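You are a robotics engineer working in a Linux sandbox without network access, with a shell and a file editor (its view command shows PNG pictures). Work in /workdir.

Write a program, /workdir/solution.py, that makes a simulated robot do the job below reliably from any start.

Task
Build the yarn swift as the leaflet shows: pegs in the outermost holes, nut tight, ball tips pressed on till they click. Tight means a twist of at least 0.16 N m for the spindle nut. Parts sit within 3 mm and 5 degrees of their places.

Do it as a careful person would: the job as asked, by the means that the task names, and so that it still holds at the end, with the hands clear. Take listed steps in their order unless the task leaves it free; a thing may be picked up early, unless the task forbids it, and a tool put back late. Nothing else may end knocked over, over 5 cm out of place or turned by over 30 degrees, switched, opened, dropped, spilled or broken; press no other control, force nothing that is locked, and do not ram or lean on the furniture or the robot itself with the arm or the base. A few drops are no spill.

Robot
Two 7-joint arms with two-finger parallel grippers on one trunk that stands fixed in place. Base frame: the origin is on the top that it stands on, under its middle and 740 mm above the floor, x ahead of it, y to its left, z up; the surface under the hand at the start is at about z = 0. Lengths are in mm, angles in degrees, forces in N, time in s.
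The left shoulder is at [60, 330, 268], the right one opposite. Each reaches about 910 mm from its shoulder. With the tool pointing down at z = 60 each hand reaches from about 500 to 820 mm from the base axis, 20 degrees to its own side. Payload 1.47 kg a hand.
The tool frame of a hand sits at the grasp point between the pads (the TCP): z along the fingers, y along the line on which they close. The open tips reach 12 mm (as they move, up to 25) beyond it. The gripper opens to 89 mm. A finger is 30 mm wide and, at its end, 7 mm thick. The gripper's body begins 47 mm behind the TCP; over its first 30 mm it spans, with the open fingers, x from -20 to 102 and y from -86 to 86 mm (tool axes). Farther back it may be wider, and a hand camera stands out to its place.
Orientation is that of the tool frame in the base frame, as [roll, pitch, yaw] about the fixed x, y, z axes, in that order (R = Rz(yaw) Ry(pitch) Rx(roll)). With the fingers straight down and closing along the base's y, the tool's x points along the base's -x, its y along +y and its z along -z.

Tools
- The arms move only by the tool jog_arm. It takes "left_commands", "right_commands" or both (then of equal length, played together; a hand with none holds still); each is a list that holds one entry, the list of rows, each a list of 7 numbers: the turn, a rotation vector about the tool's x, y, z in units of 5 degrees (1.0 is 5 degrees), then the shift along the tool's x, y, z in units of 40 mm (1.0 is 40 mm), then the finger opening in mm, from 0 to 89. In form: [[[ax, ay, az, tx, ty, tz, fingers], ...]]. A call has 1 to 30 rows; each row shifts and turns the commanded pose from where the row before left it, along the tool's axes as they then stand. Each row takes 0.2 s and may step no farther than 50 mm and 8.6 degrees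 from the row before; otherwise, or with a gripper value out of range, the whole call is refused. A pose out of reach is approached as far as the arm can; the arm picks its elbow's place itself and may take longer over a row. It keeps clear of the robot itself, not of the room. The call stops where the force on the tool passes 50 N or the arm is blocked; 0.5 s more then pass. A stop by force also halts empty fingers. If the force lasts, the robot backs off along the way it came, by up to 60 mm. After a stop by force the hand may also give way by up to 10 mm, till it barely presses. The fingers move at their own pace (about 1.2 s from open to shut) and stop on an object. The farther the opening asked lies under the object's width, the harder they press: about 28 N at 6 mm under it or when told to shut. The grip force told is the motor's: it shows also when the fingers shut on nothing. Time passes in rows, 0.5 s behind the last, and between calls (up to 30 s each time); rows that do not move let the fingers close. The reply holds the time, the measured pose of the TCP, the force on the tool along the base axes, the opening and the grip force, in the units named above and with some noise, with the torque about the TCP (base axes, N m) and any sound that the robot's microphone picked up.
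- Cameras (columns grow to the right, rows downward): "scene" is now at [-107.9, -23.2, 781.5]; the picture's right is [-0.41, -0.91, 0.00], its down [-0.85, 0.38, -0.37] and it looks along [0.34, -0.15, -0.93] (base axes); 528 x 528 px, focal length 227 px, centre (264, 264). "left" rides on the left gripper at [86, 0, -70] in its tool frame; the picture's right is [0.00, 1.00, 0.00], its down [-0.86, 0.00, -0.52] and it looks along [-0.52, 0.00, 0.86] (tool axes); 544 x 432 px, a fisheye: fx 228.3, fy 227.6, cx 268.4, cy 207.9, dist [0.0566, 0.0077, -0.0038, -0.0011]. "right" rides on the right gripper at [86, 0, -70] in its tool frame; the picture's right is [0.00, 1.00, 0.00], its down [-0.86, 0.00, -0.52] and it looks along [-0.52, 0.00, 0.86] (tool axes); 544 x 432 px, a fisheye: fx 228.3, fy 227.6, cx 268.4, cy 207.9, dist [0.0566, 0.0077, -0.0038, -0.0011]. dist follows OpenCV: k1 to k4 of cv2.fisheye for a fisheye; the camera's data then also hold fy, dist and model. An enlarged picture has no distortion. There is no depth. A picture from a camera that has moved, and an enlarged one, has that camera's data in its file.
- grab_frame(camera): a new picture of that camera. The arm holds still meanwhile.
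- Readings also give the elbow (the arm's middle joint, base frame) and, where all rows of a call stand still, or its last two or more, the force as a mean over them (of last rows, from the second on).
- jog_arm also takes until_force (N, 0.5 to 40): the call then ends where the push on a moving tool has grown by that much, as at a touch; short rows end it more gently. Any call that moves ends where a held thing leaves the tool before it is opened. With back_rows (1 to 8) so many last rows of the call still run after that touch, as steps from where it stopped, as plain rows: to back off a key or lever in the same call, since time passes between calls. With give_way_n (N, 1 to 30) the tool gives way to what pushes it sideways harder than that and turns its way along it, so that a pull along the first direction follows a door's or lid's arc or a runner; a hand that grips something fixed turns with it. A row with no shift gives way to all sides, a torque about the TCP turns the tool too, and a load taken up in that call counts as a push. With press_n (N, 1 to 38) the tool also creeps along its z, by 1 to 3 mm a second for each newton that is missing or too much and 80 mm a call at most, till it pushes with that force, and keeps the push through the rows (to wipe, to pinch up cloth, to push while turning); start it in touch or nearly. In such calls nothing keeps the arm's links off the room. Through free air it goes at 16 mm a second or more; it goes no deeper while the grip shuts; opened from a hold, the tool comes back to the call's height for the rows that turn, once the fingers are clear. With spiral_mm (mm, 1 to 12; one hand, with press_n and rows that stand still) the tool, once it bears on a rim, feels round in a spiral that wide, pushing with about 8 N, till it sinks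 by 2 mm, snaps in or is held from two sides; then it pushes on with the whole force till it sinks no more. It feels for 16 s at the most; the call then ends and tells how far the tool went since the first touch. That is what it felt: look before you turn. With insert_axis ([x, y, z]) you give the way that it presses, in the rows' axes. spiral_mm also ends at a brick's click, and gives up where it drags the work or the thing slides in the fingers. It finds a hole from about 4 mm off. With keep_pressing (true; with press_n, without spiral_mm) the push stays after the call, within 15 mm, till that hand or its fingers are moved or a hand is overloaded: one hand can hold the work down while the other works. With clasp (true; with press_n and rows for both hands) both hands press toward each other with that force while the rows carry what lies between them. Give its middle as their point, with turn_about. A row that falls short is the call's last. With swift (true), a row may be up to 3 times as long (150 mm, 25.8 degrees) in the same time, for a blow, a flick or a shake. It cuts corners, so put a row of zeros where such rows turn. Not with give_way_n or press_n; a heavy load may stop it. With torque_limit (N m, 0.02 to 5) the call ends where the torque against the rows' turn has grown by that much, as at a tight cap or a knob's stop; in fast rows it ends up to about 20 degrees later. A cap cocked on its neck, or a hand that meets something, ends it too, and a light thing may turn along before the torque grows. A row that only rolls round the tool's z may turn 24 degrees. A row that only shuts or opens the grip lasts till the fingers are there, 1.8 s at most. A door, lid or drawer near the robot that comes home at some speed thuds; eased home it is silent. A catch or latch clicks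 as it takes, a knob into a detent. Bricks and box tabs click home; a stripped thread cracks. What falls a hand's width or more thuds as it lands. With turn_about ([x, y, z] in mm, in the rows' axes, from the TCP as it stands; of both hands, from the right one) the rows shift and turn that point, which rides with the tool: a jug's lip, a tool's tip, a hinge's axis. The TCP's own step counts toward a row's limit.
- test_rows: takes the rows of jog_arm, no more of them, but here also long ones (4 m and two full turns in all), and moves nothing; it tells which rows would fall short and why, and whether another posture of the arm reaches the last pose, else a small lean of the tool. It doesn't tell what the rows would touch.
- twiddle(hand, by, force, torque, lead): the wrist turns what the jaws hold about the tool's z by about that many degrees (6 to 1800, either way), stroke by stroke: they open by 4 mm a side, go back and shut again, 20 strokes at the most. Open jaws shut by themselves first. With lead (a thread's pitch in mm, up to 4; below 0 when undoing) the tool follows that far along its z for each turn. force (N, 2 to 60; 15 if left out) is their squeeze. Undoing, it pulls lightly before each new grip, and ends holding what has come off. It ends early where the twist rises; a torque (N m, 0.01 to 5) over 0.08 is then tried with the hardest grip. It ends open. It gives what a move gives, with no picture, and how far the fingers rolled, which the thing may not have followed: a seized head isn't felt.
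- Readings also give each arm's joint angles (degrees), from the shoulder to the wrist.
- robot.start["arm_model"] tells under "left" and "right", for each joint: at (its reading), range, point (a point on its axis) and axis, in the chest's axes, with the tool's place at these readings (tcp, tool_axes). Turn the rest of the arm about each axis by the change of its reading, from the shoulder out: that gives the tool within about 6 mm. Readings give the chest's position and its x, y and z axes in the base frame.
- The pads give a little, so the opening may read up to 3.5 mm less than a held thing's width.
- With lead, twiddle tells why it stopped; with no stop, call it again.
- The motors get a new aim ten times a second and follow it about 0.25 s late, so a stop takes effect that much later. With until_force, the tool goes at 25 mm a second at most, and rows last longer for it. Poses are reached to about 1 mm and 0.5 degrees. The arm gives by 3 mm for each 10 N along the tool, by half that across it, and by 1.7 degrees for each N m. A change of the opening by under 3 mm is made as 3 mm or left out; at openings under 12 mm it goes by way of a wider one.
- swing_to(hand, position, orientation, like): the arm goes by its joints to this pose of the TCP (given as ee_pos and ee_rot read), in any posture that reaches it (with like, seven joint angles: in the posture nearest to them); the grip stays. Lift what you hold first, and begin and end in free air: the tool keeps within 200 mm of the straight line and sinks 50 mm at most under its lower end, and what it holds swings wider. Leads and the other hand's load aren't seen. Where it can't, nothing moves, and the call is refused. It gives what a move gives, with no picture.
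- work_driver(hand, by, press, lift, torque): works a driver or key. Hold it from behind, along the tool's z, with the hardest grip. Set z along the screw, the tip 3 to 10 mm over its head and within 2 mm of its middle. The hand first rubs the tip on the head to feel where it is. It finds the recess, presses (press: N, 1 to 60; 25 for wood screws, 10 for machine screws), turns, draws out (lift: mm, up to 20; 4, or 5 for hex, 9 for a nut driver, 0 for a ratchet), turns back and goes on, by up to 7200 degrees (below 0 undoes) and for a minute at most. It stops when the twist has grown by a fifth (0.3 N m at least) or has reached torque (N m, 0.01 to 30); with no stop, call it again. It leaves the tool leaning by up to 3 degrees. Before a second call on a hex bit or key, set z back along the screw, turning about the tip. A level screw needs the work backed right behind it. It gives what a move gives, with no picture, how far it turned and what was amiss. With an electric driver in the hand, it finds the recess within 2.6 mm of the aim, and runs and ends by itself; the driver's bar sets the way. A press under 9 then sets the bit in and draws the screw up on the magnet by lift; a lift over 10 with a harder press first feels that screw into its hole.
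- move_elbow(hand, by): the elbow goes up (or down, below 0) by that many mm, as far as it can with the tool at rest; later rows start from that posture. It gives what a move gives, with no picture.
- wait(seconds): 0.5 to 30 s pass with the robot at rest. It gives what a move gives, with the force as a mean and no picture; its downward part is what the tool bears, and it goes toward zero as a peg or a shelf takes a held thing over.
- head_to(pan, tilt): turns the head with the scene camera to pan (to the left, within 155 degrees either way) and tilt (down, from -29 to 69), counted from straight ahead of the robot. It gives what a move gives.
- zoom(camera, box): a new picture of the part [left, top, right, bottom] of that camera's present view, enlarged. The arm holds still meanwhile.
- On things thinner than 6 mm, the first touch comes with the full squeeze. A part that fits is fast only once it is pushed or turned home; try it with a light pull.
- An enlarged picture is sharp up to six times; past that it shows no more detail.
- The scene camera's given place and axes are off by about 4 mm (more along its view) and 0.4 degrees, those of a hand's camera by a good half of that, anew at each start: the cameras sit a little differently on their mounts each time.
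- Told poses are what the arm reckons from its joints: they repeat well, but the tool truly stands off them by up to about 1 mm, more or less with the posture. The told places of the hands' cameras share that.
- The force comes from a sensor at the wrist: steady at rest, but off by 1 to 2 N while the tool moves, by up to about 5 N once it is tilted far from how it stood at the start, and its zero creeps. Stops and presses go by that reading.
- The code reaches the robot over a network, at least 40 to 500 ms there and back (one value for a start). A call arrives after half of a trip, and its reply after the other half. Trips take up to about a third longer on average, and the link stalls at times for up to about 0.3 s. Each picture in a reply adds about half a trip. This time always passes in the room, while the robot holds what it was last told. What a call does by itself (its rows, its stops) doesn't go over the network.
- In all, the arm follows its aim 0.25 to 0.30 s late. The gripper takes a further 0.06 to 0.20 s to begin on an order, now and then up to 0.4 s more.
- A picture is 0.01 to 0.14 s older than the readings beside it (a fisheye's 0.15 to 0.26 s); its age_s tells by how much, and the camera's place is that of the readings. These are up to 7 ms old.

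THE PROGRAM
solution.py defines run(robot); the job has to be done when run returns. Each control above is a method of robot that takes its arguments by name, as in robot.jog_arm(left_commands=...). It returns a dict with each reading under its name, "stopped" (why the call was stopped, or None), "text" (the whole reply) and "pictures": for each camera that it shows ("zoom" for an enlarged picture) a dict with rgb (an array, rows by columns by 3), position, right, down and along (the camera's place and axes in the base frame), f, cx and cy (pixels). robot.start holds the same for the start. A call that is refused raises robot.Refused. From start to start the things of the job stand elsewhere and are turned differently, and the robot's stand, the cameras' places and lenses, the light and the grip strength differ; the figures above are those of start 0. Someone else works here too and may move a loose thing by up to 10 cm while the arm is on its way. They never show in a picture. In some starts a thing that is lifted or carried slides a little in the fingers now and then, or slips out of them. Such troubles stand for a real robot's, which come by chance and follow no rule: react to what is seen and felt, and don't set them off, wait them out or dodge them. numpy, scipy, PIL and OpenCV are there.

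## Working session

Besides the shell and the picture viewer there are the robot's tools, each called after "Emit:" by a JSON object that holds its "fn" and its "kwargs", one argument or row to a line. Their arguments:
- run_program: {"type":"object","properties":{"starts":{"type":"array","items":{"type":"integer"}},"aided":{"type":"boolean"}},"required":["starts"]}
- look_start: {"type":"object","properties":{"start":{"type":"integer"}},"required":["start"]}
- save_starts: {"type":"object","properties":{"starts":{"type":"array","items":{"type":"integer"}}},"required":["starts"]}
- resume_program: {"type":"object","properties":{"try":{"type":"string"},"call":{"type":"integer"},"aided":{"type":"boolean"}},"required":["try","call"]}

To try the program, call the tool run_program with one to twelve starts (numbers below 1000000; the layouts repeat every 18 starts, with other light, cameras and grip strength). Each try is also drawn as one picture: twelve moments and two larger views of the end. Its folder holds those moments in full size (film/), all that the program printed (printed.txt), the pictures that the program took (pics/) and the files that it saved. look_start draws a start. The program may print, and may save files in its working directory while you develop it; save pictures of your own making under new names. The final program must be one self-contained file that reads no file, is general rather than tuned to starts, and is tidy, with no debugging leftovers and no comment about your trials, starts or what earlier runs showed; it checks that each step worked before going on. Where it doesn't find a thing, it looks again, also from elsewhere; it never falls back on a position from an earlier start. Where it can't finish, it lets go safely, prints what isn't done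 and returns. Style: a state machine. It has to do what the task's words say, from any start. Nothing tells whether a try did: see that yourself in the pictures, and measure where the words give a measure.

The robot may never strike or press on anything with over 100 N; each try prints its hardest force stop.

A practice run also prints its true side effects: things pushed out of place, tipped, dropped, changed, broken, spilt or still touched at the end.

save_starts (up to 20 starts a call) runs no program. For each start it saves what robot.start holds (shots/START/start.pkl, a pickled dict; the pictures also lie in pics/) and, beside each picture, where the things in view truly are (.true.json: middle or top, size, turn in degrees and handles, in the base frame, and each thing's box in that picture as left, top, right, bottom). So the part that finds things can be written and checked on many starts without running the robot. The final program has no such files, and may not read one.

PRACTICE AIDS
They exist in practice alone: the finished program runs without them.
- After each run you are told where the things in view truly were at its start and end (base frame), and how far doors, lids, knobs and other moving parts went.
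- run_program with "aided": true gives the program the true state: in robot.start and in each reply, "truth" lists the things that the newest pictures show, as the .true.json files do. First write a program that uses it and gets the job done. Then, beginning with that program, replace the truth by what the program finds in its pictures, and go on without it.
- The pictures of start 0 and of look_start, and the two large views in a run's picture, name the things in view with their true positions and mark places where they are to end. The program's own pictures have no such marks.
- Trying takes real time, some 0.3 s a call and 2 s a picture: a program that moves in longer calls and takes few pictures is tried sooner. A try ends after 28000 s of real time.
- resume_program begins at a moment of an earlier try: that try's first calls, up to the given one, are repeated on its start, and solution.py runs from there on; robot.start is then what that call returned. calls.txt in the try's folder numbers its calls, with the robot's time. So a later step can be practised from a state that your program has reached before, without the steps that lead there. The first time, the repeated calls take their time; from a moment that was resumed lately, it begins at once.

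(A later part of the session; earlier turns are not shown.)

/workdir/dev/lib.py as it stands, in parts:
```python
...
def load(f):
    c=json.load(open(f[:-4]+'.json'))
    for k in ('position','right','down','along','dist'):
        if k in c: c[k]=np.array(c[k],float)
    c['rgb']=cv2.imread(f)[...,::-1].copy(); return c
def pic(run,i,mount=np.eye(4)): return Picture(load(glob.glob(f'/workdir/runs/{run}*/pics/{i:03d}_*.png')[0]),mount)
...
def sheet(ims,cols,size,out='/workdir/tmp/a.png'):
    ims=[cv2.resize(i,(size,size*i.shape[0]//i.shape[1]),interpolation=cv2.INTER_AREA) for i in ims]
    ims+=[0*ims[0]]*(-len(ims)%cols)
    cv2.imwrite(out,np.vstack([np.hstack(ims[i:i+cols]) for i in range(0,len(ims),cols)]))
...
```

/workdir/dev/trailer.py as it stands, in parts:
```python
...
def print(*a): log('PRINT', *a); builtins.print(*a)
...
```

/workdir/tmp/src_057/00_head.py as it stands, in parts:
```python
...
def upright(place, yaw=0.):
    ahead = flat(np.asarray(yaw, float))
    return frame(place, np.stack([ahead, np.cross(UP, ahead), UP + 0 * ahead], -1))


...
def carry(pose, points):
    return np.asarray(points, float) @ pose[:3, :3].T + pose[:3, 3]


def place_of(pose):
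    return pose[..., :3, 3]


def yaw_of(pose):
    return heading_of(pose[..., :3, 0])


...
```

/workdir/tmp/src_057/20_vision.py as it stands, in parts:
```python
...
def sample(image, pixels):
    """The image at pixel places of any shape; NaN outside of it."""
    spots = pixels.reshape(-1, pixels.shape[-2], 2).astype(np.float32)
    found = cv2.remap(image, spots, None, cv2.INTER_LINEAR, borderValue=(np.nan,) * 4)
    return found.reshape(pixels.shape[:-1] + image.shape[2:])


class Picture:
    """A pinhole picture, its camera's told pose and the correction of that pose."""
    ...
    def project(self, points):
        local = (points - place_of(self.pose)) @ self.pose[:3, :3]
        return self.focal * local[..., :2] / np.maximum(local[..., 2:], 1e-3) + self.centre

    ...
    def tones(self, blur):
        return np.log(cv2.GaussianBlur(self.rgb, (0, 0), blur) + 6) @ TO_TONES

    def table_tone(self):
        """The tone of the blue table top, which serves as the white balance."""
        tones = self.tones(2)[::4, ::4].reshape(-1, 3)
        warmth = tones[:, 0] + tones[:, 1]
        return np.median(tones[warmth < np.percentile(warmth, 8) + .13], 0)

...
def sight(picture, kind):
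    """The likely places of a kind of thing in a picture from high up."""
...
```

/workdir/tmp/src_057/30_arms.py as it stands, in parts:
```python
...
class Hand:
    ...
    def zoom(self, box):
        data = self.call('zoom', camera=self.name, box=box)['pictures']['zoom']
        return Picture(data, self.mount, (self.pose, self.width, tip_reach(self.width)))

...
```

Emit:
{"fn": "run_program", "kwargs": {
  "starts": [146,147,148,149,150,151,152,153,154,155,156,157]
}}

```text
start 146: the program ran to its end; ended at 1274 s after 754 calls; force stops 0; side effects: none; picture: runs/057_start146/film.png
truly, at the start (base frame, mm): 
truly, at the end (base frame, mm): swift base middle [302.0, -270.0, 58.0], turned -127.0 degrees; cross foot middle [301.0, -270.0, 11.0], turned 143.0 degrees; spacer column middle [301.0, -270.0, 42.0], turned -12.0 degrees; bearing ring middle [301.0, -270.0, 66.0], turned 18.0 degrees; bearing ring middle [302.0, -270.0, 92.0], turned -28.0 degrees; swift arm middle [302.0, -269.0, 79.0], turned 52.0 degrees; swift arm middle [302.0, -269.0, 79.0], turned -38.0 degrees; yarn peg middle [459.0, -393.0, 130.0], turned -23.0 degrees; yarn peg middle [145.0, -146.0, 130.0], turned 50.0 degrees; yarn peg middle [178.0, -426.0, 130.0], turned -69.0 degrees; yarn peg middle [426.0, -113.0, 130.0], turned -8.0 degrees; spindle nut middle [302.0, -270.0, 105.0], turned 112.0 degrees; ball tip middle [178.0, -426.0, 190.0], turned 65.0 degrees; ball tip middle [426.0, -113.0, 189.0], turned 90.0 degrees; ball tip middle [145.0, -146.0, 189.0], turned 150.0 degrees; ball tip middle [459.0, -393.0, 189.0], turned 64.0 degrees
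The yarn swift is built.

start 147: the program ran to its end; ended at 1287 s after 774 calls; force stops 0; side effects: none; picture: runs/057_start147/film.png
truly, at the start (base frame, mm): 
truly, at the end (base frame, mm): swift base middle [296.0, 366.0, 58.0], turned -28.0 degrees; cross foot middle [296.0, 365.0, 11.0], turned 62.0 degrees; spacer column middle [296.0, 365.0, 42.0], turned -28.0 degrees; bearing ring middle [296.0, 366.0, 92.0], turned -80.0 degrees; swift arm middle [296.0, 366.0, 79.0], turned -31.0 degrees; swift arm middle [297.0, 366.0, 79.0], turned 61.0 degrees; yarn peg middle [468.0, 264.0, 130.0], turned -1.0 degrees; yarn peg middle [394.0, 540.0, 130.0], turned 28.0 degrees; yarn peg middle [199.0, 192.0, 130.0], turned -60.0 degrees; yarn peg middle [125.0, 468.0, 130.0], turned 42.0 degrees; spindle nut middle [296.0, 366.0, 105.0], turned 120.0 degrees; ball tip middle [394.0, 540.0, 189.0], turned 92.0 degrees; ball tip middle [125.0, 468.0, 189.0], turned 98.0 degrees; ball tip middle [199.0, 192.0, 189.0], turned 57.0 degrees; ball tip middle [467.0, 264.0, 190.0], turned 66.0 degrees
The yarn swift is built.

start 148: the program ran to its end; ended at 1299 s after 828 calls; force stops 0; side effects: none; picture: runs/057_start148/film.png
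truly, at the start (base frame, mm): 
truly, at the end (base frame, mm): swift base middle [271.0, -308.0, 58.0], turned -130.0 degrees; cross foot middle [270.0, -308.0, 11.0], turned -40.0 degrees; spacer column middle [270.0, -308.0, 42.0], turned 2.0 degrees; bearing ring middle [271.0, -309.0, 92.0], turned 1.0 degrees; swift arm middle [271.0, -308.0, 79.0], turned 48.0 degrees; swift arm middle [271.0, -308.0, 79.0], turned -42.0 degrees; yarn peg middle [123.0, -174.0, 130.0], turned 49.0 degrees; yarn peg middle [419.0, -441.0, 130.0], turned -56.0 degrees; yarn peg middle [137.0, -457.0, 130.0], turned -101.0 degrees; yarn peg middle [404.0, -160.0, 130.0], turned -25.0 degrees; spindle nut middle [271.0, -308.0, 105.0], turned 140.0 degrees; ball tip middle [404.0, -160.0, 189.0], turned 116.0 degrees; ball tip middle [419.0, -441.0, 189.0], turned 48.0 degrees; ball tip middle [123.0, -174.0, 189.0], turned 55.0 degrees; ball tip middle [138.0, -457.0, 190.0], turned 6.0 degrees
the right arm was stopped: stopped (right hand): the held thing left the tool; the commanded pose is now the measured one
The yarn swift is built.

start 149: the program ran to its end; ended at 1283 s after 812 calls; force stops 0; side effects: none; picture: runs/057_start149/film.png
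truly, at the start (base frame, mm): 
truly, at the end (base frame, mm): swift base middle [283.0, 390.0, 58.0], turned -119.0 degrees; cross foot middle [283.0, 390.0, 11.0], turned 151.0 degrees; spacer column middle [283.0, 390.0, 42.0], turned 0.0 degrees; bearing ring middle [284.0, 390.0, 92.0], turned 18.0 degrees; bearing ring middle [283.0, 390.0, 66.0], turned 0.0 degrees; swift arm middle [284.0, 390.0, 79.0], turned 62.0 degrees; swift arm middle [284.0, 390.0, 79.0], turned -28.0 degrees; yarn peg middle [108.0, 485.0, 130.0], turned 62.0 degrees; yarn peg middle [460.0, 296.0, 130.0], turned -29.0 degrees; yarn peg middle [378.0, 566.0, 130.0], turned 2.0 degrees; yarn peg middle [189.0, 214.0, 130.0], turned -88.0 degrees; spindle nut middle [283.0, 390.0, 105.0], turned 173.0 degrees; ball tip middle [108.0, 485.0, 189.0], turned 171.0 degrees; ball tip middle [378.0, 565.0, 189.0], turned 70.0 degrees; ball tip middle [460.0, 296.0, 189.0], turned 111.0 degrees; ball tip middle [189.0, 214.0, 189.0], turned 9.0 degrees
The yarn swift is built.

start 150: the program ran to its end; ended at 1422 s after 766 calls; force stops 0; side effects: none; picture: runs/057_start150/film.png
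truly, at the start (base frame, mm): 
truly, at the end (base frame, mm): swift base middle [271.0, -293.0, 58.0], turned -125.0 degrees; cross foot middle [271.0, -293.0, 11.0], turned -35.0 degrees; spacer column middle [270.0, -293.0, 42.0], turned -47.0 degrees; bearing ring middle [271.0, -293.0, 92.0], turned 1.0 degrees; swift arm middle [272.0, -292.0, 79.0], turned 53.0 degrees; swift arm middle [272.0, -292.0, 79.0], turned -36.0 degrees; yarn peg middle [110.0, -175.0, 130.0], turned 55.0 degrees; yarn peg middle [433.0, -409.0, 130.0], turned -109.0 degrees; yarn peg middle [152.0, -452.0, 130.0], turned -96.0 degrees; yarn peg middle [392.0, -133.0, 130.0], turned -23.0 degrees; spindle nut middle [271.0, -293.0, 105.0], turned -99.0 degrees; ball tip middle [110.0, -175.0, 189.0], turned 165.0 degrees; ball tip middle [152.0, -451.0, 190.0], turned 8.0 degrees; ball tip middle [433.0, -409.0, 189.0], turned 46.0 degrees; ball tip middle [392.0, -133.0, 189.0], turned 78.0 degrees
the right hand was stopped: stopped in row 12 (right hand): the force on the tool changed by as much as was asked; the commanded pose now lies on the row's line, as far along as the tool got
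The yarn swift is built.

start 151: the program ran to its end; ended at 1520 s after 767 calls; force stops 0; side effects: none; picture: runs/057_start151/film.png
truly, at the start (base frame, mm): 
truly, at the end (base frame, mm): swift base middle [278.0, -279.0, 58.0], turned -33.0 degrees; cross foot middle [278.0, -280.0, 11.0], turned 57.0 degrees; spacer column middle [278.0, -280.0, 42.0], turned -58.0 degrees; bearing ring middle [279.0, -279.0, 92.0], turned 16.0 degrees; swift arm middle [279.0, -280.0, 79.0], turned -34.0 degrees; swift arm middle [279.0, -280.0, 79.0], turned 56.0 degrees; yarn peg middle [390.0, -114.0, 130.0], turned 40.0 degrees; yarn peg middle [168.0, -446.0, 130.0], turned -64.0 degrees; yarn peg middle [113.0, -169.0, 130.0], turned 41.0 degrees; yarn peg middle [445.0, -390.0, 130.0], turned -19.0 degrees; spindle nut middle [278.0, -279.0, 105.0], turned 66.0 degrees; ball tip middle [390.0, -114.0, 189.0], turned 138.0 degrees; ball tip middle [113.0, -170.0, 189.0], turned 134.0 degrees; ball tip middle [169.0, -446.0, 189.0], turned 32.0 degrees; ball tip middle [445.0, -390.0, 189.0], turned 23.0 degrees
The yarn swift is built.

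start 152: the program ran to its end; ended at 1297 s after 793 calls; force stops 0; side effects: none; picture: runs/057_start152/film.png
truly, at the start (base frame, mm): 
truly, at the end (base frame, mm): swift base middle [288.0, 331.0, 58.0], turned -135.0 degrees; cross foot middle [288.0, 331.0, 11.0], turned -45.0 degrees; spacer column middle [288.0, 331.0, 42.0], turned -60.0 degrees; bearing ring middle [289.0, 331.0, 92.0], turned -33.0 degrees; bearing ring middle [288.0, 331.0, 66.0], turned -36.0 degrees; swift arm middle [289.0, 331.0, 79.0], turned 43.0 degrees; swift arm middle [289.0, 332.0, 79.0], turned -47.0 degrees; yarn peg middle [153.0, 478.0, 130.0], turned 43.0 degrees; yarn peg middle [425.0, 186.0, 130.0], turned -48.0 degrees; yarn peg middle [142.0, 196.0, 130.0], turned -94.0 degrees; yarn peg middle [436.0, 467.0, 130.0], turned -16.0 degrees; spindle nut middle [288.0, 331.0, 105.0], turned 70.0 degrees; ball tip middle [424.0, 186.0, 189.0], turned 71.0 degrees; ball tip middle [153.0, 478.0, 189.0], turned 109.0 degrees; ball tip middle [142.0, 196.0, 189.0], turned -19.0 degrees; ball tip middle [436.0, 467.0, 189.0], turned 58.0 degrees
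the fingers did not close on the nut
The yarn swift is built.

start 153: the program ran to its end; ended at 1376 s after 760 calls; force stops 0; side effects: none; picture: runs/057_start153/film.png
truly, at the start (base frame, mm): 
truly, at the end (base frame, mm): swift base middle [300.0, 328.0, 58.0], turned -141.0 degrees; cross foot middle [300.0, 328.0, 11.0], turned 130.0 degrees; spacer column middle [300.0, 328.0, 42.0], turned -65.0 degrees; bearing ring middle [300.0, 327.0, 92.0], turned -4.0 degrees; swift arm middle [300.0, 328.0, 79.0], turned 42.0 degrees; swift arm middle [300.0, 328.0, 79.0], turned -50.0 degrees; yarn peg middle [172.0, 481.0, 130.0], turned 10.0 degrees; yarn peg middle [429.0, 175.0, 130.0], turned -65.0 degrees; yarn peg middle [449.0, 461.0, 130.0], turned -31.0 degrees; yarn peg middle [151.0, 195.0, 130.0], turned -109.0 degrees; spindle nut middle [300.0, 328.0, 105.0], turned 141.0 degrees; ball tip middle [429.0, 175.0, 189.0], turned 48.0 degrees; ball tip middle [172.0, 481.0, 189.0], turned 124.0 degrees; ball tip middle [151.0, 195.0, 189.0], turned 19.0 degrees; ball tip middle [449.0, 461.0, 189.0], turned 109.0 degrees
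The yarn swift is built.

start 154: the program ran to its end; ended at 1543 s after 814 calls; force stops 0; side effects: none; picture: runs/057_start154/film.png
truly, at the start (base frame, mm): 
truly, at the end (base frame, mm): swift base middle [318.0, 205.0, 58.0], turned -146.0 degrees; cross foot middle [317.0, 205.0, 11.0], turned -56.0 degrees; spacer column middle [317.0, 205.0, 42.0], turned -72.0 degrees; bearing ring middle [318.0, 205.0, 92.0], turned 26.0 degrees; swift arm middle [318.0, 205.0, 79.0], turned 35.0 degrees; swift arm middle [318.0, 205.0, 79.0], turned -54.0 degrees; yarn peg middle [202.0, 367.0, 130.0], turned -10.0 degrees; yarn peg middle [434.0, 43.0, 130.0], turned -70.0 degrees; yarn peg middle [155.0, 89.0, 130.0], turned -101.0 degrees; yarn peg middle [481.0, 320.0, 130.0], turned -39.0 degrees; spindle nut middle [318.0, 205.0, 105.0], turned 158.0 degrees; ball tip middle [480.0, 320.0, 189.0], turned 101.0 degrees; ball tip middle [202.0, 367.0, 189.0], turned 20.0 degrees; ball tip middle [155.0, 89.0, 189.0], turned -4.0 degrees; ball tip middle [434.0, 43.0, 189.0], turned 33.0 degrees
The yarn swift is built.

start 155: the program ran to its end; ended at 1594 s after 833 calls; force stops 0; side effects: none; picture: runs/057_start155/film.png
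truly, at the start (base frame, mm): 
truly, at the end (base frame, mm): swift base middle [272.0, 372.0, 58.0], turned -39.0 degrees; cross foot middle [272.0, 371.0, 11.0], turned -129.0 degrees; spacer column middle [272.0, 371.0, 42.0], turned 12.0 degrees; bearing ring middle [272.0, 372.0, 92.0], turned 33.0 degrees; swift arm middle [273.0, 371.0, 79.0], turned -39.0 degrees; swift arm middle [273.0, 371.0, 79.0], turned 52.0 degrees; yarn peg middle [148.0, 215.0, 130.0], turned -99.0 degrees; yarn peg middle [428.0, 246.0, 130.0], turned -79.0 degrees; yarn peg middle [397.0, 528.0, 130.0], turned -40.0 degrees; yarn peg middle [117.0, 497.0, 130.0], turned 5.0 degrees; spindle nut middle [272.0, 372.0, 105.0], turned -29.0 degrees; ball tip middle [148.0, 215.0, 189.0], turned 49.0 degrees; ball tip middle [397.0, 528.0, 189.0], turned 103.0 degrees; ball tip middle [427.0, 246.0, 190.0], turned 67.0 degrees; ball tip middle [117.0, 497.0, 189.0], turned 129.0 degrees
the upper arm was not found
the upper arm was not found
The yarn swift is built.

start 156: the program ran to its end; ended at 1858 s after 1000 calls; force stops 0; side effects: none; picture: runs/057_start156/film.png
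truly, at the start (base frame, mm): 
truly, at the end (base frame, mm): swift base middle [262.0, -123.0, 58.0], turned -158.0 degrees; cross foot middle [262.0, -123.0, 11.0], turned 112.0 degrees; spacer column middle [262.0, -123.0, 42.0], turned 9.0 degrees; bearing ring middle [262.0, -122.0, 92.0], turned 51.0 degrees; bearing ring middle [262.0, -123.0, 66.0], turned 44.0 degrees; swift arm middle [262.0, -122.0, 79.0], turned 21.0 degrees; swift arm middle [263.0, -122.0, 79.0], turned 112.0 degrees; yarn peg middle [337.0, -307.0, 130.0], turned -10.0 degrees; yarn peg middle [188.0, 63.0, 130.0], turned 50.0 degrees; yarn peg middle [76.0, -195.0, 130.0], turned 50.0 degrees; yarn peg middle [448.0, -50.0, 130.0], turned -9.0 degrees; spindle nut middle [262.0, -123.0, 105.0], turned 104.0 degrees; ball tip middle [448.0, -50.0, 189.0], turned 141.0 degrees; ball tip middle [76.0, -195.0, 189.0], turned 164.0 degrees; ball tip middle [188.0, 63.0, 189.0], turned 71.0 degrees; ball tip middle [337.0, -307.0, 189.0], turned 33.0 degrees
the right hand was stopped: stopped in row 5 (right hand): the held thing left the tool; the commanded pose is now the measured one
the right arm was stopped: stopped (right hand): the held thing left the tool; the commanded pose is now the measured one
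the right hand was stopped: stopped in row 6 (right hand): the held thing left the tool; the commanded pose is now the measured one
the fingers did not close on the nut
The yarn swift is built.

start 157: the program ran to its end; ended at 1342 s after 884 calls; force stops 0; side effects: none; picture: runs/057_start157/film.png
truly, at the start (base frame, mm): 
truly, at the end (base frame, mm): swift base middle [281.0, 257.0, 58.0], turned -143.0 degrees; cross foot middle [280.0, 257.0, 11.0], turned -53.0 degrees; spacer column middle [280.0, 257.0, 42.0], turned -52.0 degrees; bearing ring middle [281.0, 256.0, 92.0], turned -68.0 degrees; bearing ring middle [281.0, 257.0, 66.0], turned 8.0 degrees; swift arm middle [281.0, 257.0, 79.0], turned 36.0 degrees; swift arm middle [281.0, 257.0, 79.0], turned -54.0 degrees; yarn peg middle [164.0, 418.0, 130.0], turned 51.0 degrees; yarn peg middle [399.0, 96.0, 130.0], turned -40.0 degrees; yarn peg middle [442.0, 375.0, 130.0], turned -9.0 degrees; yarn peg middle [120.0, 139.0, 130.0], turned -105.0 degrees; spindle nut middle [281.0, 257.0, 105.0], turned -32.0 degrees; ball tip middle [164.0, 418.0, 189.0], turned 141.0 degrees; ball tip middle [399.0, 96.0, 189.0], turned 47.0 degrees; ball tip middle [442.0, 375.0, 189.0], turned 63.0 degrees; ball tip middle [120.0, 139.0, 189.0], turned 29.0 degrees
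the fingers did not close on the spacer
the stud is not where it was
The yarn swift is built.
```

```bash
cd /workdir && python3 tmp/audit.py 057; cat tmp/audit.py | head -40; ls runs/057_start155 runs/057_start155/pics | head -40
```

```text
exec(open('dev/lib.py').read())
import re
for d in sorted(glob.glob(f'runs/{sys.argv[1]}_*')):
    t=open(d+'/log.txt').read()
    last=sorted(glob.glob(d+'/state_*'))[-1]; j=state(d[5:],int(last[-8:-4]))
    m=re.findall(r'STATE tighten.*?(?=STATE)',t,re.S)[-1]
    T=[int(x.split()[-1]) for x in re.findall(r'T \[([^\]]*)\]',m)]
    heard={}
    for s in re.finditer(r'STATE \w+ call \d+ built (\d+).*?(?=STATE)',t,re.S):
        for h in re.findall(r'heard: *([^\n]{0,24})',s.group(0)): heard.setdefault(int(s.group(1)),[]).append(h.split(' (')[0][2:8])
    print(d[5:],'site %.0f'%yaw_of(j.site),'base %.0f lower %.0f'%(yaw_of(j.built[0].pose),yaw_of(j.built[4].pose)),'twist',T[2:-1],heard)
runs/057_start155:
calls.txt
film
film.png
pics
printed.txt
solution.py

runs/057_start155/pics:
000_left.json
000_left.png
000_right.json
000_right.png
000_scene.json
000_scene.png
004_zoom.json
004_zoom.png
005_zoom.json
005_zoom.png
009_zoom.json
009_zoom.png
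010_zoom.json
010_zoom.png
013_zoom.json
013_zoom.png
014_zoom.json
014_zoom.png
021_zoom.json
021_zoom.png
022_zoom.json
022_zoom.png
027_zoom.json
027_zoom.png
028_zoom.json
028_zoom.png
032_zoom.json
032_zoom.png
033_zoom.json
033_zoom.png
036_zoom.jsonTraceback (most recent call last):
  File "/workdir/tmp/audit.py", line 4, in <module>
    t=open(d+'/log.txt').read()
      ~~~~^^^^^^^^^^^^^^
FileNotFoundError: [Errno 2] No such file or directory: 'runs/057_start146/log.txt'
```

View /workdir/runs/057_start156/film.png

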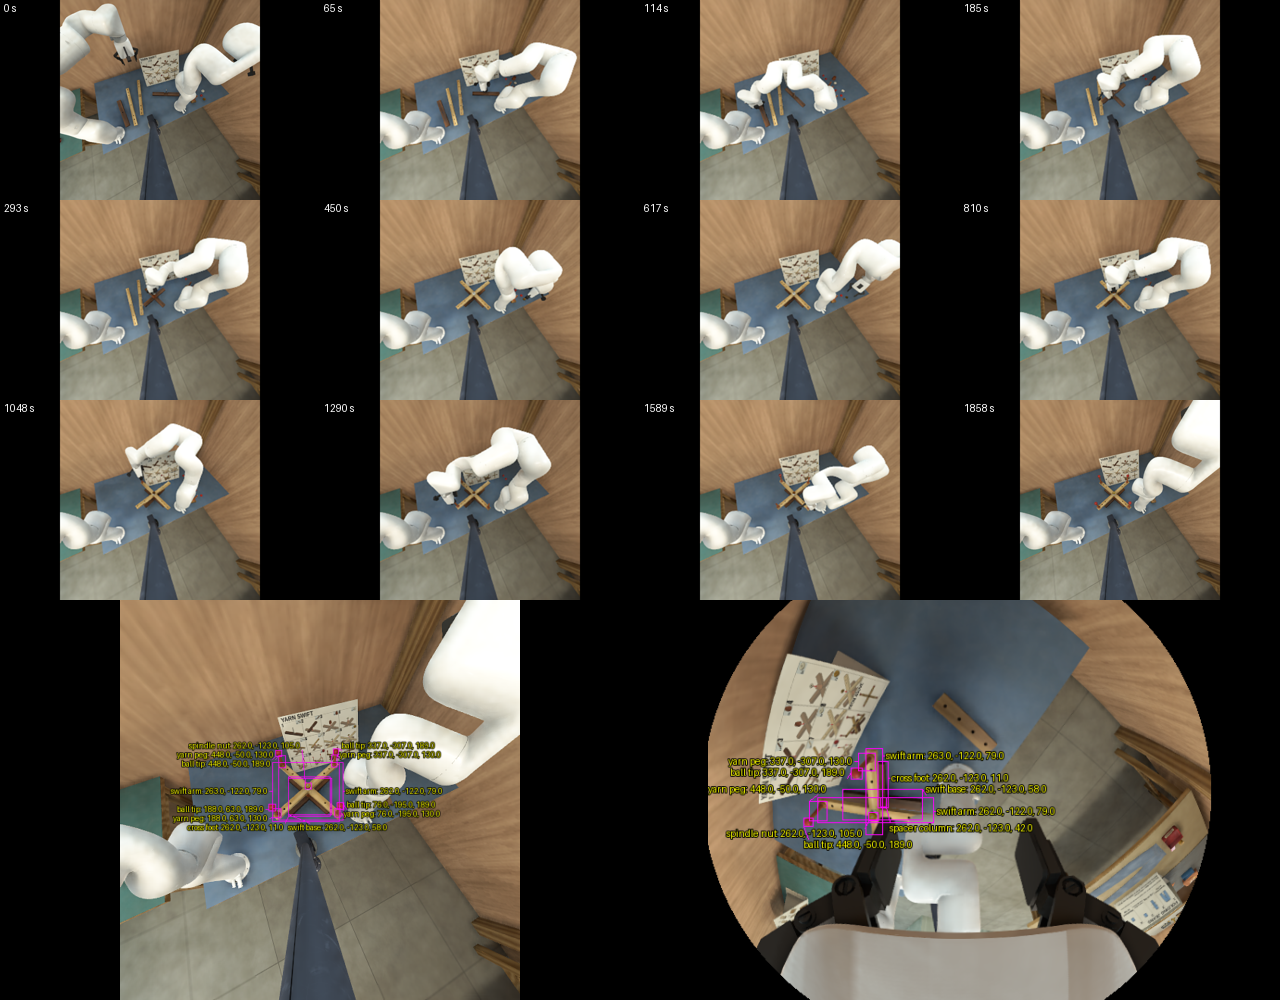

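```bash
cd /workdir && head -c 1500 runs/057_start156/calls.txt; echo; grep -c . runs/057_start156/calls.txt; grep -n -i "twiddle" runs/057_start156/calls.txt | cut -c1-250; cat tmp/zl.py; for s in 148 150 152 155 156 157; do echo == $s; cat runs/057_start$s/printed.txt | cut -c1-160; done
```

```text
1 2.5 s swing_to
2 4.9 s swing_to
3 8.8 s swing_to
4 9.1 s zoom
5 10.3 s zoom
6 13.1 s swing_to
7 14.9 s swing_to
8 15.3 s zoom
9 16.4 s zoom
10 19.3 s swing_to
11 21.2 s swing_to
12 23.1 s swing_to
13 24.8 s swing_to
14 25.2 s zoom
15 26.2 s zoom
16 39.4 s swing_to
17 41.3 s swing_to
18 47.8 s swing_to
19 49.7 s swing_to
20 52.0 s jog_arm
21 52.3 s zoom
22 54.1 s jog_arm
23 57.4 s jog_arm
24 58.4 s jog_arm
25 59.7 s jog_arm
26 61.2 s jog_arm
27 63.1 s jog_arm
28 64.8 s jog_arm
29 67.9 s jog_arm
30 69.2 s swing_to
31 71.2 s swing_to
32 72.5 s jog_arm
33 74.4 s jog_arm
34 77.2 s jog_arm
35 78.9 s jog_arm
36 81.0 s jog_arm
37 83.1 s jog_arm
38 85.8 s swing_to
39 86.1 s zoom
40 89.5 s swing_to
41 89.9 s zoom
42 93.3 s swing_to
43 93.7 s zoom
44 95.4 s swing_to
45 95.8 s zoom
46 101.0 s swing_to
47 102.6 s jog_arm
48 103.0 s zoom
49 104.5 s jog_arm
50 107.8 s jog_arm
51 108.9 s jog_arm
52 110.2 s jog_arm
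53 111.7 s jog_arm
54 113.5 s jog_arm
55 113.9 s zoom
56 114.4 s zoom
57 116.5 s jog_arm
58 118.0 s jog_arm
59 120.1 s jog_arm
60 121.4 s jog_arm
61 123.3 s jog_arm
62 125.3 s swing_to
63 127.6 s swing_to
64 130.0 s swing_to
65 131.9 s swing_to
66 133.7 s swing_to
67 134.1 s zoom
68 136.7 s jog_arm
69 138.7 s swing_to
70 140.5 s swing_to
71 142.8 s swing_to
72 145.6 s swing_to
73 146.0 s zoom
74 146.7 s zoom
75 150.1 s swing_to
76 151.8 s jog_arm
77 152.1 s zoom
78 153.7 s jog_arm
79 157.0 s jog_arm
80 158.1 s jog_arm
81 159.3 s jog_arm
82 160.8 s jog_arm
83 163.2 s jog_arm
84 16
1000
435:435 877.2 s twiddle
436:436 945.7 s twiddle
437:437 980.8 s twiddle
import json,glob,sys,numpy as np
run=sys.argv[1]; t0,t1=map(float,sys.argv[2:4])
calls=[l.split() for l in open(f'runs/{run}/calls.txt') if l.split() and l.split()[0].isdigit()]
z=[c for c in calls if c[3]=='zoom']
fs=sorted(glob.glob(f'runs/{run}/pics/*zoom.json'),key=lambda f:int(f.split('/')[-1].split('_')[0]))
print(len(z),len(fs))
m={c[0]:f for c,f in zip(z,fs)}
for c in calls:
    if t0<=float(c[1])<=t1:
        if c[0] in m:
            d=json.load(open(m[c[0]])); print('\n',c[0],c[1],m[c[0]].split('/')[-1], np.round(d['position']), np.round(d['along'],2), round(d['f']),end=' | ')
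        else: print(c[0]+':'+c[3][:3],end=' ')
== 148
the right arm was stopped: stopped (right hand): the held thing left the tool; the commanded pose is now the measured one
The yarn swift is built.
== 150
the right hand was stopped: stopped in row 12 (right hand): the force on the tool changed by as much as was asked; the commanded pose now lies on the row's line
The yarn swift is built.
== 152
the fingers did not close on the nut
The yarn swift is built.
== 155
the upper arm was not found
the upper arm was not found
The yarn swift is built.
== 156
the right hand was stopped: stopped in row 5 (right hand): the held thing left the tool; the commanded pose is now the measured one
the right arm was stopped: stopped (right hand): the held thing left the tool; the commanded pose is now the measured one
the right hand was stopped: stopped in row 6 (right hand): the held thing left the tool; the commanded pose is now the measured one
the fingers did not close on the nut
The yarn swift is built.
== 157
the fingers did not close on the spacer
the stud is not where it was
The yarn swift is built.
```

```bash
cd /workdir && cat > tmp/v1.py <<'EOF'
exec(open('dev/lib.py').read())
run='057_start155'
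ids=[5,10,14,22,28,33]
fs=sorted(glob.glob(f'runs/{run}/pics/*zoom.png'))[:18]
ims=[]
for f in fs:
    c=load(f)
    if c['f']<520:
        P=Picture(c); s=sight(P,'arm'); im=P.rgb.astype(np.uint8)[...,::-1].copy()
        print(f[-12:],c['position'],[(round(x.score,2),place_of(x.pose)[:2].round().tolist(),round(float(yaw_of(x.pose)))) for x in s])
        ims.append(cv2.resize(im,(544,476)))
sheet(ims,3,500)
EOF
python3 tmp/v1.py
```

```text
004_zoom.png [ 396.3 -148.5  500.2] []
005_zoom.png [ 396.3 -148.5  500.2] []
009_zoom.png [395.4 299.9 500.3] []
010_zoom.png [395.4 300.  500.4] [(1.35, [215.0, 544.0], 9)]
013_zoom.png [395.4 749.4 500.1] []
014_zoom.png [395.4 749.4 500.1] [(1.3, [217.0, 548.0], 8), (0.73, [207.0, 662.0], 4)]
021_zoom.png [ 335.9 -209.   500.3] []
022_zoom.png [ 336.  -209.   500.4] []
027_zoom.png [335.  120.3 499.5] []
028_zoom.png [335.  120.4 499.6] []
032_zoom.png [335.5 460.3 499.2] []
033_zoom.png [335.6 460.3 499.2] [(0.93, [216.0, 544.0], 8)]
036_zoom.png [336.7 789.7 499.8] []
037_zoom.png [336.7 789.7 499.9] [(1.46, [216.0, 549.0], 8), (0.99, [207.0, 662.0], 4)]
044_zoom.png [466.7 -79.6 500.5] []
045_zoom.png [466.7 -79.5 500.5] []
050_zoom.png [465.9 210.7 499.7] []
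051_zoom.png [465.9 210.7 499.6] [(0.71, [241.0, 547.0], 8)]
```

View /workdir/tmp/a.png

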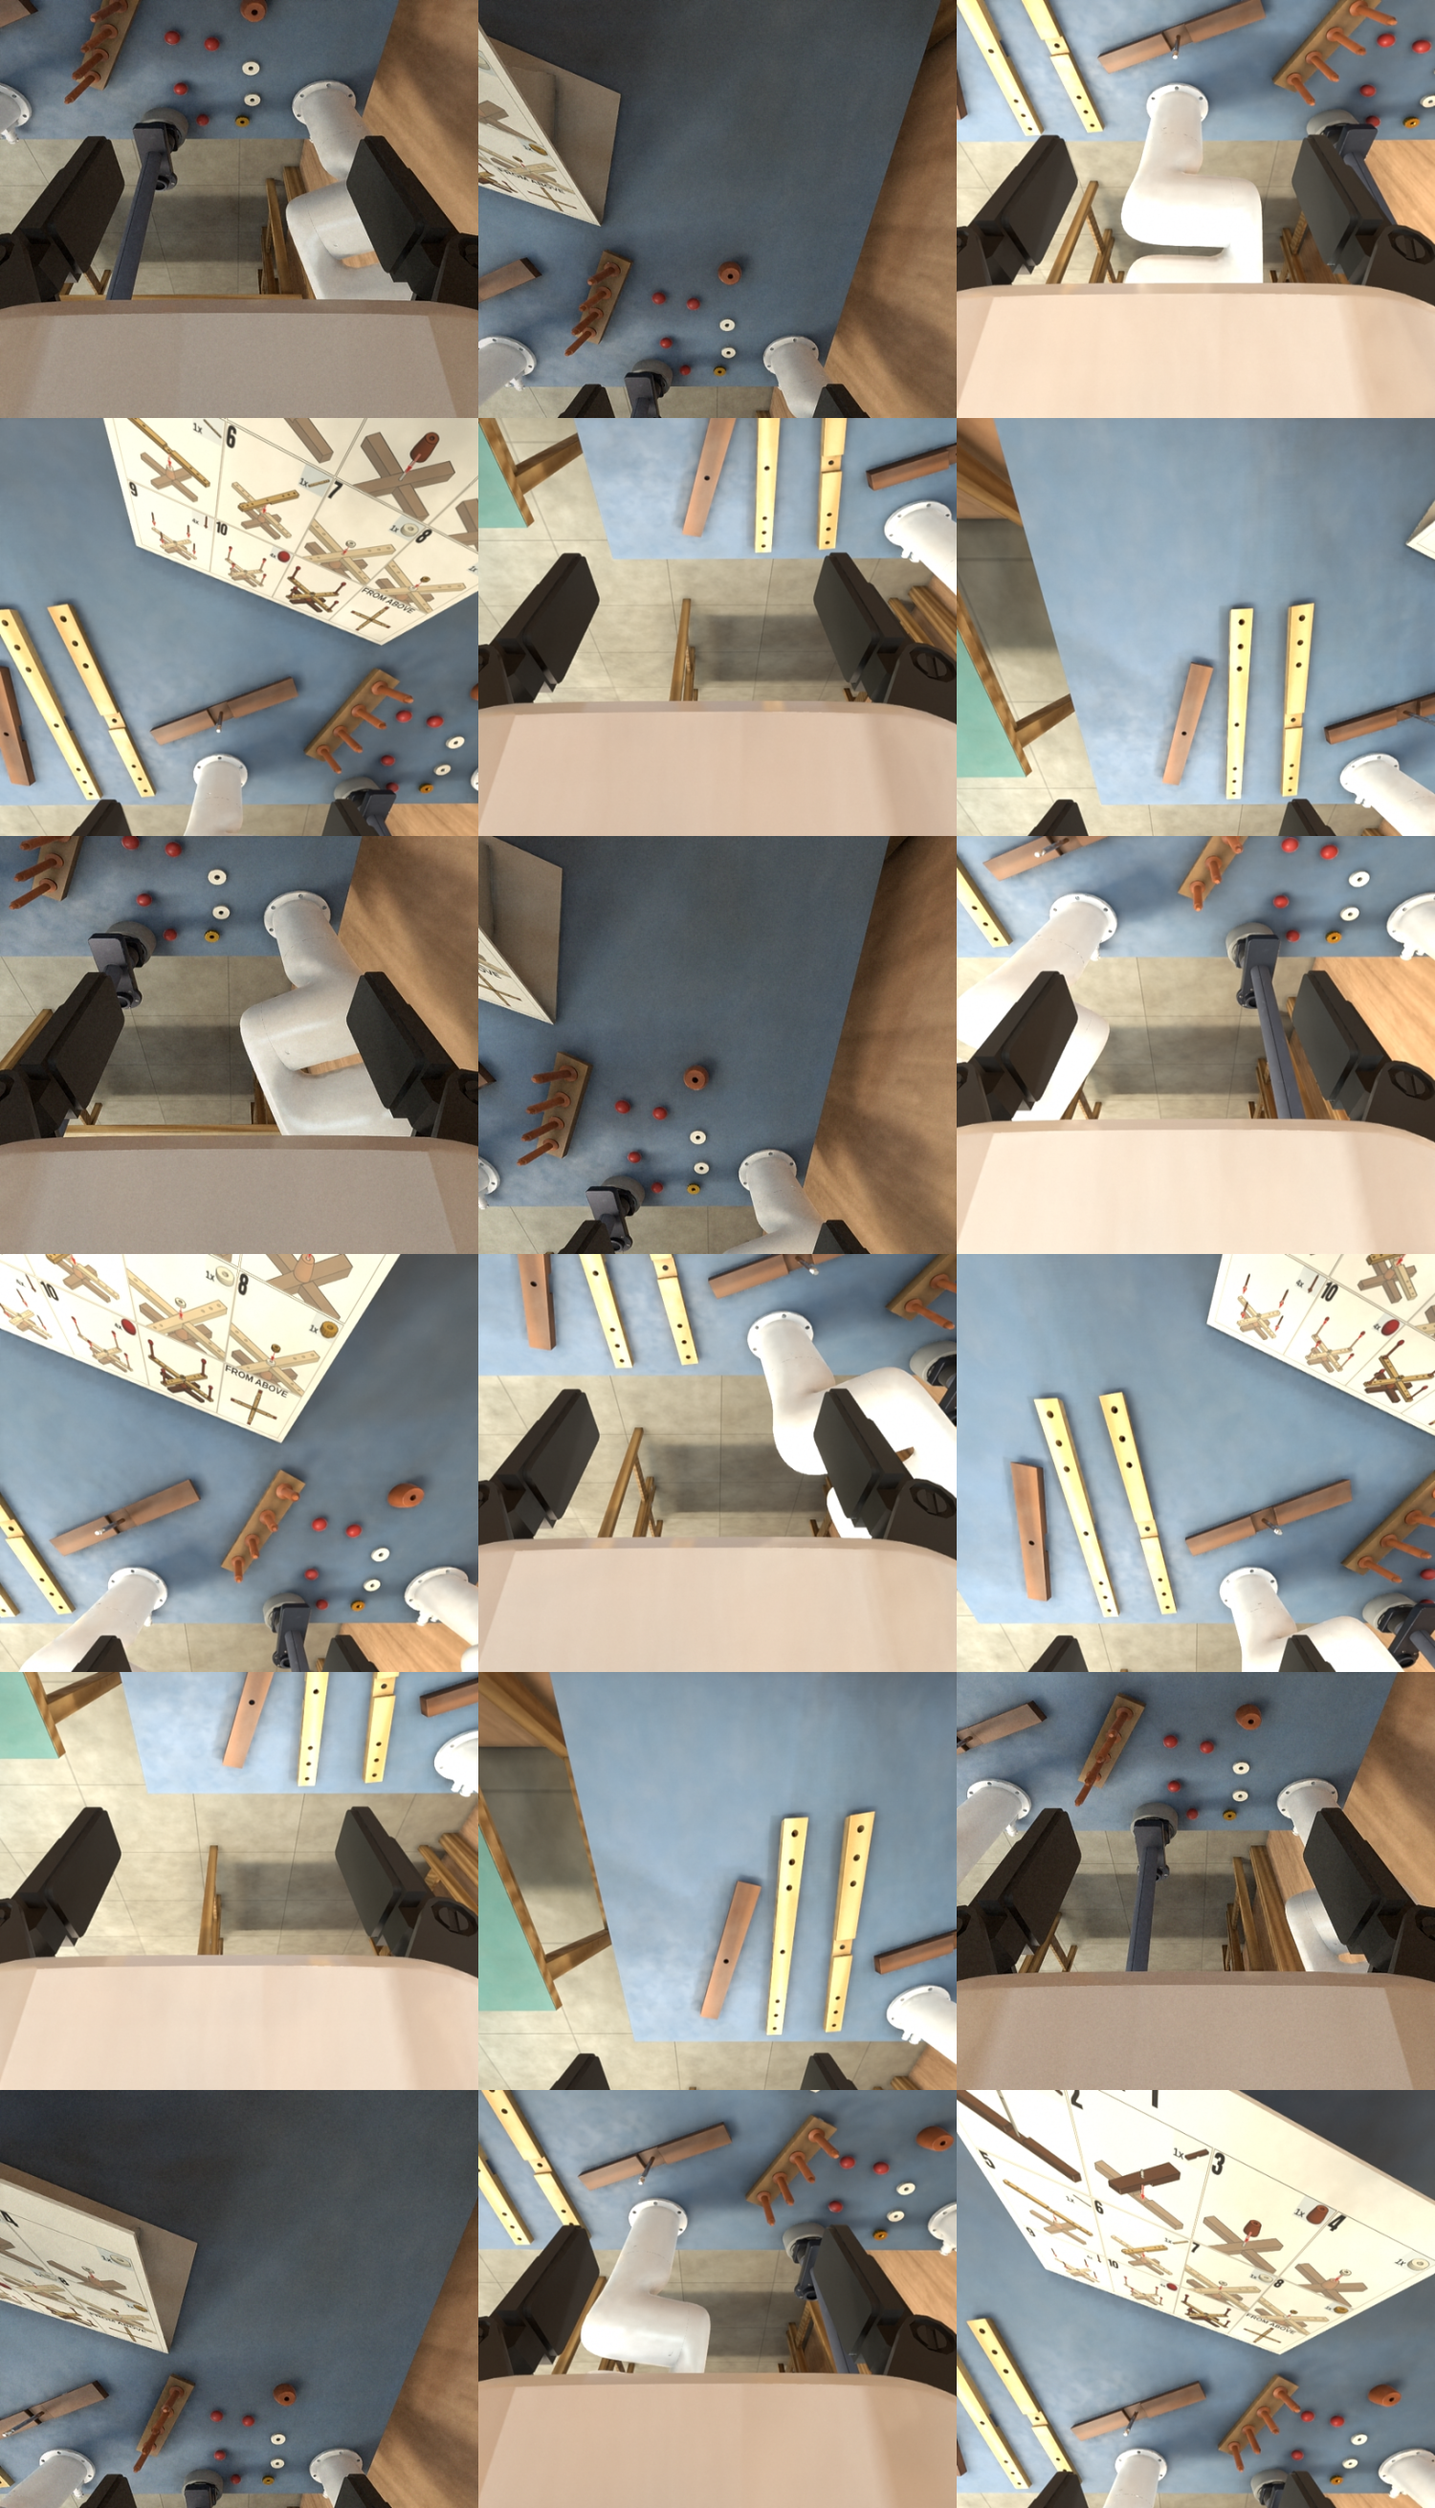

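```bash
cd /workdir && sed -n 1,232p src/40_room.py | sed -n 70,175p; cat > tmp/v2.py <<'EOF'
exec(open('dev/lib.py').read())
for i in (14,33,37):
    P=pic('057_start155',i); T=P.tones(.8)-P.table_tone(); print('table',P.table_tone(),np.exp(P.table_tone()[2]))
    for c,yaw in (((207,662,15),4),((216,548,15),8)):
        pts=carry(upright(c,yaw),[(x,10,0) for x in np.linspace(-210,210,8)])
        px=P.project(pts)[None]
        print(i,c,sample(P.rgb,px)[0].round().astype(int).tolist()); print('    ',sample(T,px)[0].round(2).tolist().__repr__()[:0],np.round(sample(T,px)[0].T,2).tolist().__len__()); print(sample(T,px)[0].T)
EOF
python3 tmp/v2.py; ls runs | wc -l; du -sh runs; ls dev tmp | head -150
```

```text
def arm_balls(chain, q):
    """Balls along the upper arm and along the rest of the arm, and the tool's poses."""
    points, axes, tool = chain.forward(q)
    shoulder, top, elbow, wrist, hub = (points[:, j] for j in (1, 2, 3, 4, 6))
    fore = unit(axes[:, 4] * np.sign(dot(axes[:, 4], wrist - elbow))[:, None])

    def stack(*balls):
        return np.stack([np.c_[centre, np.full(len(q), radius)] for centre, radius in balls], 1)

    upper = stack((shoulder, 68), *((shoulder + (top - shoulder) * share, 62) for share in (.25, .5, .75)))
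    rest = stack((elbow, 80), *((wrist - fore * back, 56) for back in (280, 210, 140, 70)), (wrist, 60),
                 (hub, 44), (hub - tool[:, :3, 2] * 50, 48), (hub - tool[:, :3, 2] * 97, 56))
    return upper, rest, tool


def shortest_way(chain, nodes, clearance, margin):
    """The joint angles on the way from the first node to the second; near these two it may pass closer than margin."""
    allowed = np.minimum(clearance(nodes) - 3, margin)
    cost = norm((nodes[:, None] - nodes) * [1, 1, 1, .7, .3, .3, .3]) + 25
    clear = set()
    while True:
        before = dijkstra(cost, indices=0, return_predecessors=True)[1]
        if before[1] < 0:
            return None
        path = [1]
        while path[0]:
            path.insert(0, before[path[0]])
        for a, b in set(zip(path, path[1:])) - clear:
            line = np.linspace(nodes[a], nodes[b], 6 + int(abs(nodes[b] - nodes[a]).max() / 2))
            gone = np.r_[0, np.cumsum(norm(np.diff(place_of(chain.forward(line)[2]), axis=0)))] * margin / 250
            needed = np.minimum(allowed[a] + gone, allowed[b] + gone[-1] - gone)
            if np.any(clearance(line) < np.minimum(needed, margin)):
                cost[a, b] = cost[b, a] = 0
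                break
            clear.add((a, b))
        else:
            return nodes[path[1:]]


class Room:
    """What stands where, and ways for the arms between it."""
    MARGIN = 25.

    def __init__(self, hands, table_sides):
        self.hands, self.table_sides, self.leeway = hands, table_sides, 0.
        self.parts = [Part(name) for name in KIT]

    def named(self, *names):
        return [part for part in self.parts if part.name in names]

    def missing(self):
        return [part for part in self.parts if part.pose is None]

    def shapes(self, parts):
        return [o for part in parts if part.pose is not None for o in obstacles_of(part.name, part.pose)]

    def take_stock(self, pictures):
        """Looks for the missing parts in pictures from high up.

        Where these show the whole table, dim signs count for a part that was seen before.
        """
        seen, robot = {}, MAST + self.columns()
        for part in self.missing():
            if part in self.racked():
                continue
            patches = [part.kind.patch] + ['tipped base'] * bool(part.name == 'base' and part.misses)
            if patches[0] not in seen:
                seen[patches[0]] = [(s, place_of(picture.pose)) for picture, patch in product(pictures, patches)
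                                    for s in sight(picture, patch)]
            taken = robot + self.shapes(other for other in self.parts if other not in self.racked())
            tall = robot + self.shapes(other for other in self.parts if other.name == 'leaflet'
                                       or other.kind.patch == patches[0] and (other.fitted or other.name == 'peg'))
            free = [s._replace(score=s.score - .12 * sum(norm(place_of(s.pose - miss)) < 15 for miss in part.misses))
                    for s, eye in seen[patches[0]] if gaps(taken, np.array([[*place_of(s.pose)[:2], 3, 6]])) > 0
                    and gaps(tall, np.linspace([*place_of(s.pose), 6], [*eye, 6], 60)) > 0]
            best = max(free, key=lambda s: s.score, default=None)
            if best and best.score > (DIM if part.misses and len(pictures) > 1 else 1):
                part.find(best.pose)
                self.fill_rack()

    def racked(self):
        """The pegs that have not left the rack."""
        return [peg for peg in self.named('peg') if not (peg.fitted or peg.misses)]

    def fill_rack(self):
        rack, = self.named('rack')
        for peg, x in zip(self.named('peg'), RACK_PLACES):
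            if rack.pose is not None and peg in self.racked():
                peg.pose = rack.pose @ frame((x, 0, rack.kind.top))

    def on_table(self, balls):
        x, y = balls[..., 0], balls[..., 1]
        return np.all((x > 0) & (y > self.table_sides[0]) & (y < self.table_sides[1]), -1)

    def walls(self):
        return [Obstacle(frame((0, self.table_sides[0] - WALL_GAP - 500, 0)), (2000, 500, 2000)),
                Obstacle(frame((TABLE_FAR + WALL_GAP + 500, 0, 0)), (500, 2000, 2000))]

    def columns(self):
        return [post(*hand.chain.shoulder[:2], 64, 0, 290) for hand in self.hands]

    def obstacles(self, hand, without=()):
        """Everything that a hand's arm has to keep clear of, but the table."""
        found = self.walls() + MAST + [column._replace(pad=COLUMN_GAP - self.leeway) for column in self.columns()]
        for other in self.hands:
table [-0.12 -0.08  5.15] 172.76169
14 (207, 662, 15) [[254, 254, 188], [254, 254, 192], [255, 255, 193], [255, 255, 191], [255, 255, 192], [255, 254, 185], [255, 255, 209], [255, 252, 205]]
      3
[[0.12 0.12 0.12 0.12 0.12 0.13 0.12 0.14]
 [0.36 0.34 0.34 0.36 0.35 0.38 0.26 0.28]
 [0.41 0.41 0.41 0.41 0.41 0.4  0.41 0.35]]
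14 (216, 548, 15) [[255, 253, 173], [255, 254, 185], [255, 255, 194], [255, 255, 189], [254, 248, 166], [254, 233, 149], [254, 226, 144], [255, 220, 138]]
      3
[[0.13 0.12 0.12 0.12 0.15 0.21 0.23 0.26]
 [0.44 0.38 0.34 0.37 0.46 0.5  0.51 0.53]
 [0.4  0.41 0.41 0.41 0.39 0.33 0.3  0.27]]
table [-0.13 -0.08  5.16] 173.4908
33 (207, 662, 15) [[255, 254, 208], [255, 255, 218], [254, 255, 228], [255, 255, 212], [255, 255, 223], [255, 255, 222], [255, 254, 221], [255, 255, 223]]
      3
[[0.13 0.13 0.12 0.13 0.13 0.13 0.13 0.13]
 [0.27 0.23 0.19 0.26 0.21 0.21 0.21 0.2 ]
 [0.4  0.41 0.41 0.41 0.41 0.41 0.41 0.4 ]]
33 (216, 548, 15) [[255, 255, 201], [255, 255, 214], [255, 255, 228], [255, 255, 229], [255, 255, 200], [255, 250, 166], [254, 240, 152], [255, 230, 145]]
      3
[[0.13 0.13 0.13 0.13 0.13 0.15 0.18 0.23]
 [0.3  0.24 0.19 0.18 0.31 0.47 0.52 0.52]
 [0.41 0.41 0.41 0.41 0.41 0.39 0.35 0.31]]
table [-0.13 -0.08  5.14] 171.35025
37 (207, 662, 15) [[255, 255, 184], [254, 255, 185], [255, 255, 184], [255, 252, 174], [255, 252, 176], [255, 252, 176], [255, 255, 202], [250, 244, 186]]
      3
[[0.13 0.13 0.13 0.14 0.14 0.14 0.14 0.16]
 [0.39 0.38 0.39 0.44 0.42 0.42 0.31 0.35]
 [0.42 0.42 0.42 0.41 0.41 0.4  0.4  0.34]]
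37 (216, 548, 15) [[255, 250, 169], [255, 255, 179], [255, 254, 189], [255, 255, 180], [255, 240, 160], [254, 228, 147], [254, 216, 135], [254, 208, 126]]
      3
[[0.15 0.13 0.13 0.13 0.18 0.23 0.28 0.32]
 [0.45 0.42 0.37 0.41 0.47 0.5  0.53 0.56]
 [0.39 0.41 0.42 0.42 0.36 0.31 0.26 0.23]]
219
6.5G	runs
dev:
base.py
build.py
cam.py
dimfit.py
ed.py
fits.py
kin.py
lg.sh
lib.py
mont.py
pl.sh
pushes.sh
sides.py
tr.sh
trailer.py

tmp:
a.png
audit.py
avg.py
b.jpg
b.png
b.py
bs.py
c.py
clicks.py
col.py
common.py
d1.py
d2.py
d3.py
d4.py
d5.py
det.py
dims.py
drops.py
dry.py
e.py
e1.py
e_040.py
e_old.py
ed1.py
ed2.py
ed3.py
ed4.py
ed5.py
ed6.py
ed7.py
edge.py
ext.py
f1.py
f2.py
f3.py
f4.py
fail_-.png
fail_0F.png
fail_7F.png
fail_8F.png
fallen.pkl
feet.py
final_049.py
final_053.py
final_057.py
fing
grips.py
jams.py
k.py
lat.py
layouts.pkl
locs.py
m0.png
m1.png
m1.txt
m143.pkl
m145.pkl
m2.txt
m3.py
mock.py
moved.py
near.py
o1
o1.txt
o2
o2.txt
ortho.py
pegs.py
pegs2.py
pegs3.py
picks.py
q1.py
q2.py
q3.py
q4.py
q5.py
q6.py
q7.py
r0.txt
r1.txt
r118.py
reach.py
reach_0.png
reh.py
reh2.py
shaft.py
shaft2.py
sides.pkl
site.py
src_029
src_033
src_035
src_036
src_037
src_040
src_042
src_048
src_051
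src_056
src_057
src_old
t.py
t1.py
t143.py
t145.py
t17.py
t2.py
tilt.py
unused.py
v.py
v1.py
v2.py
w
wr.py
x.py
zl.py
```

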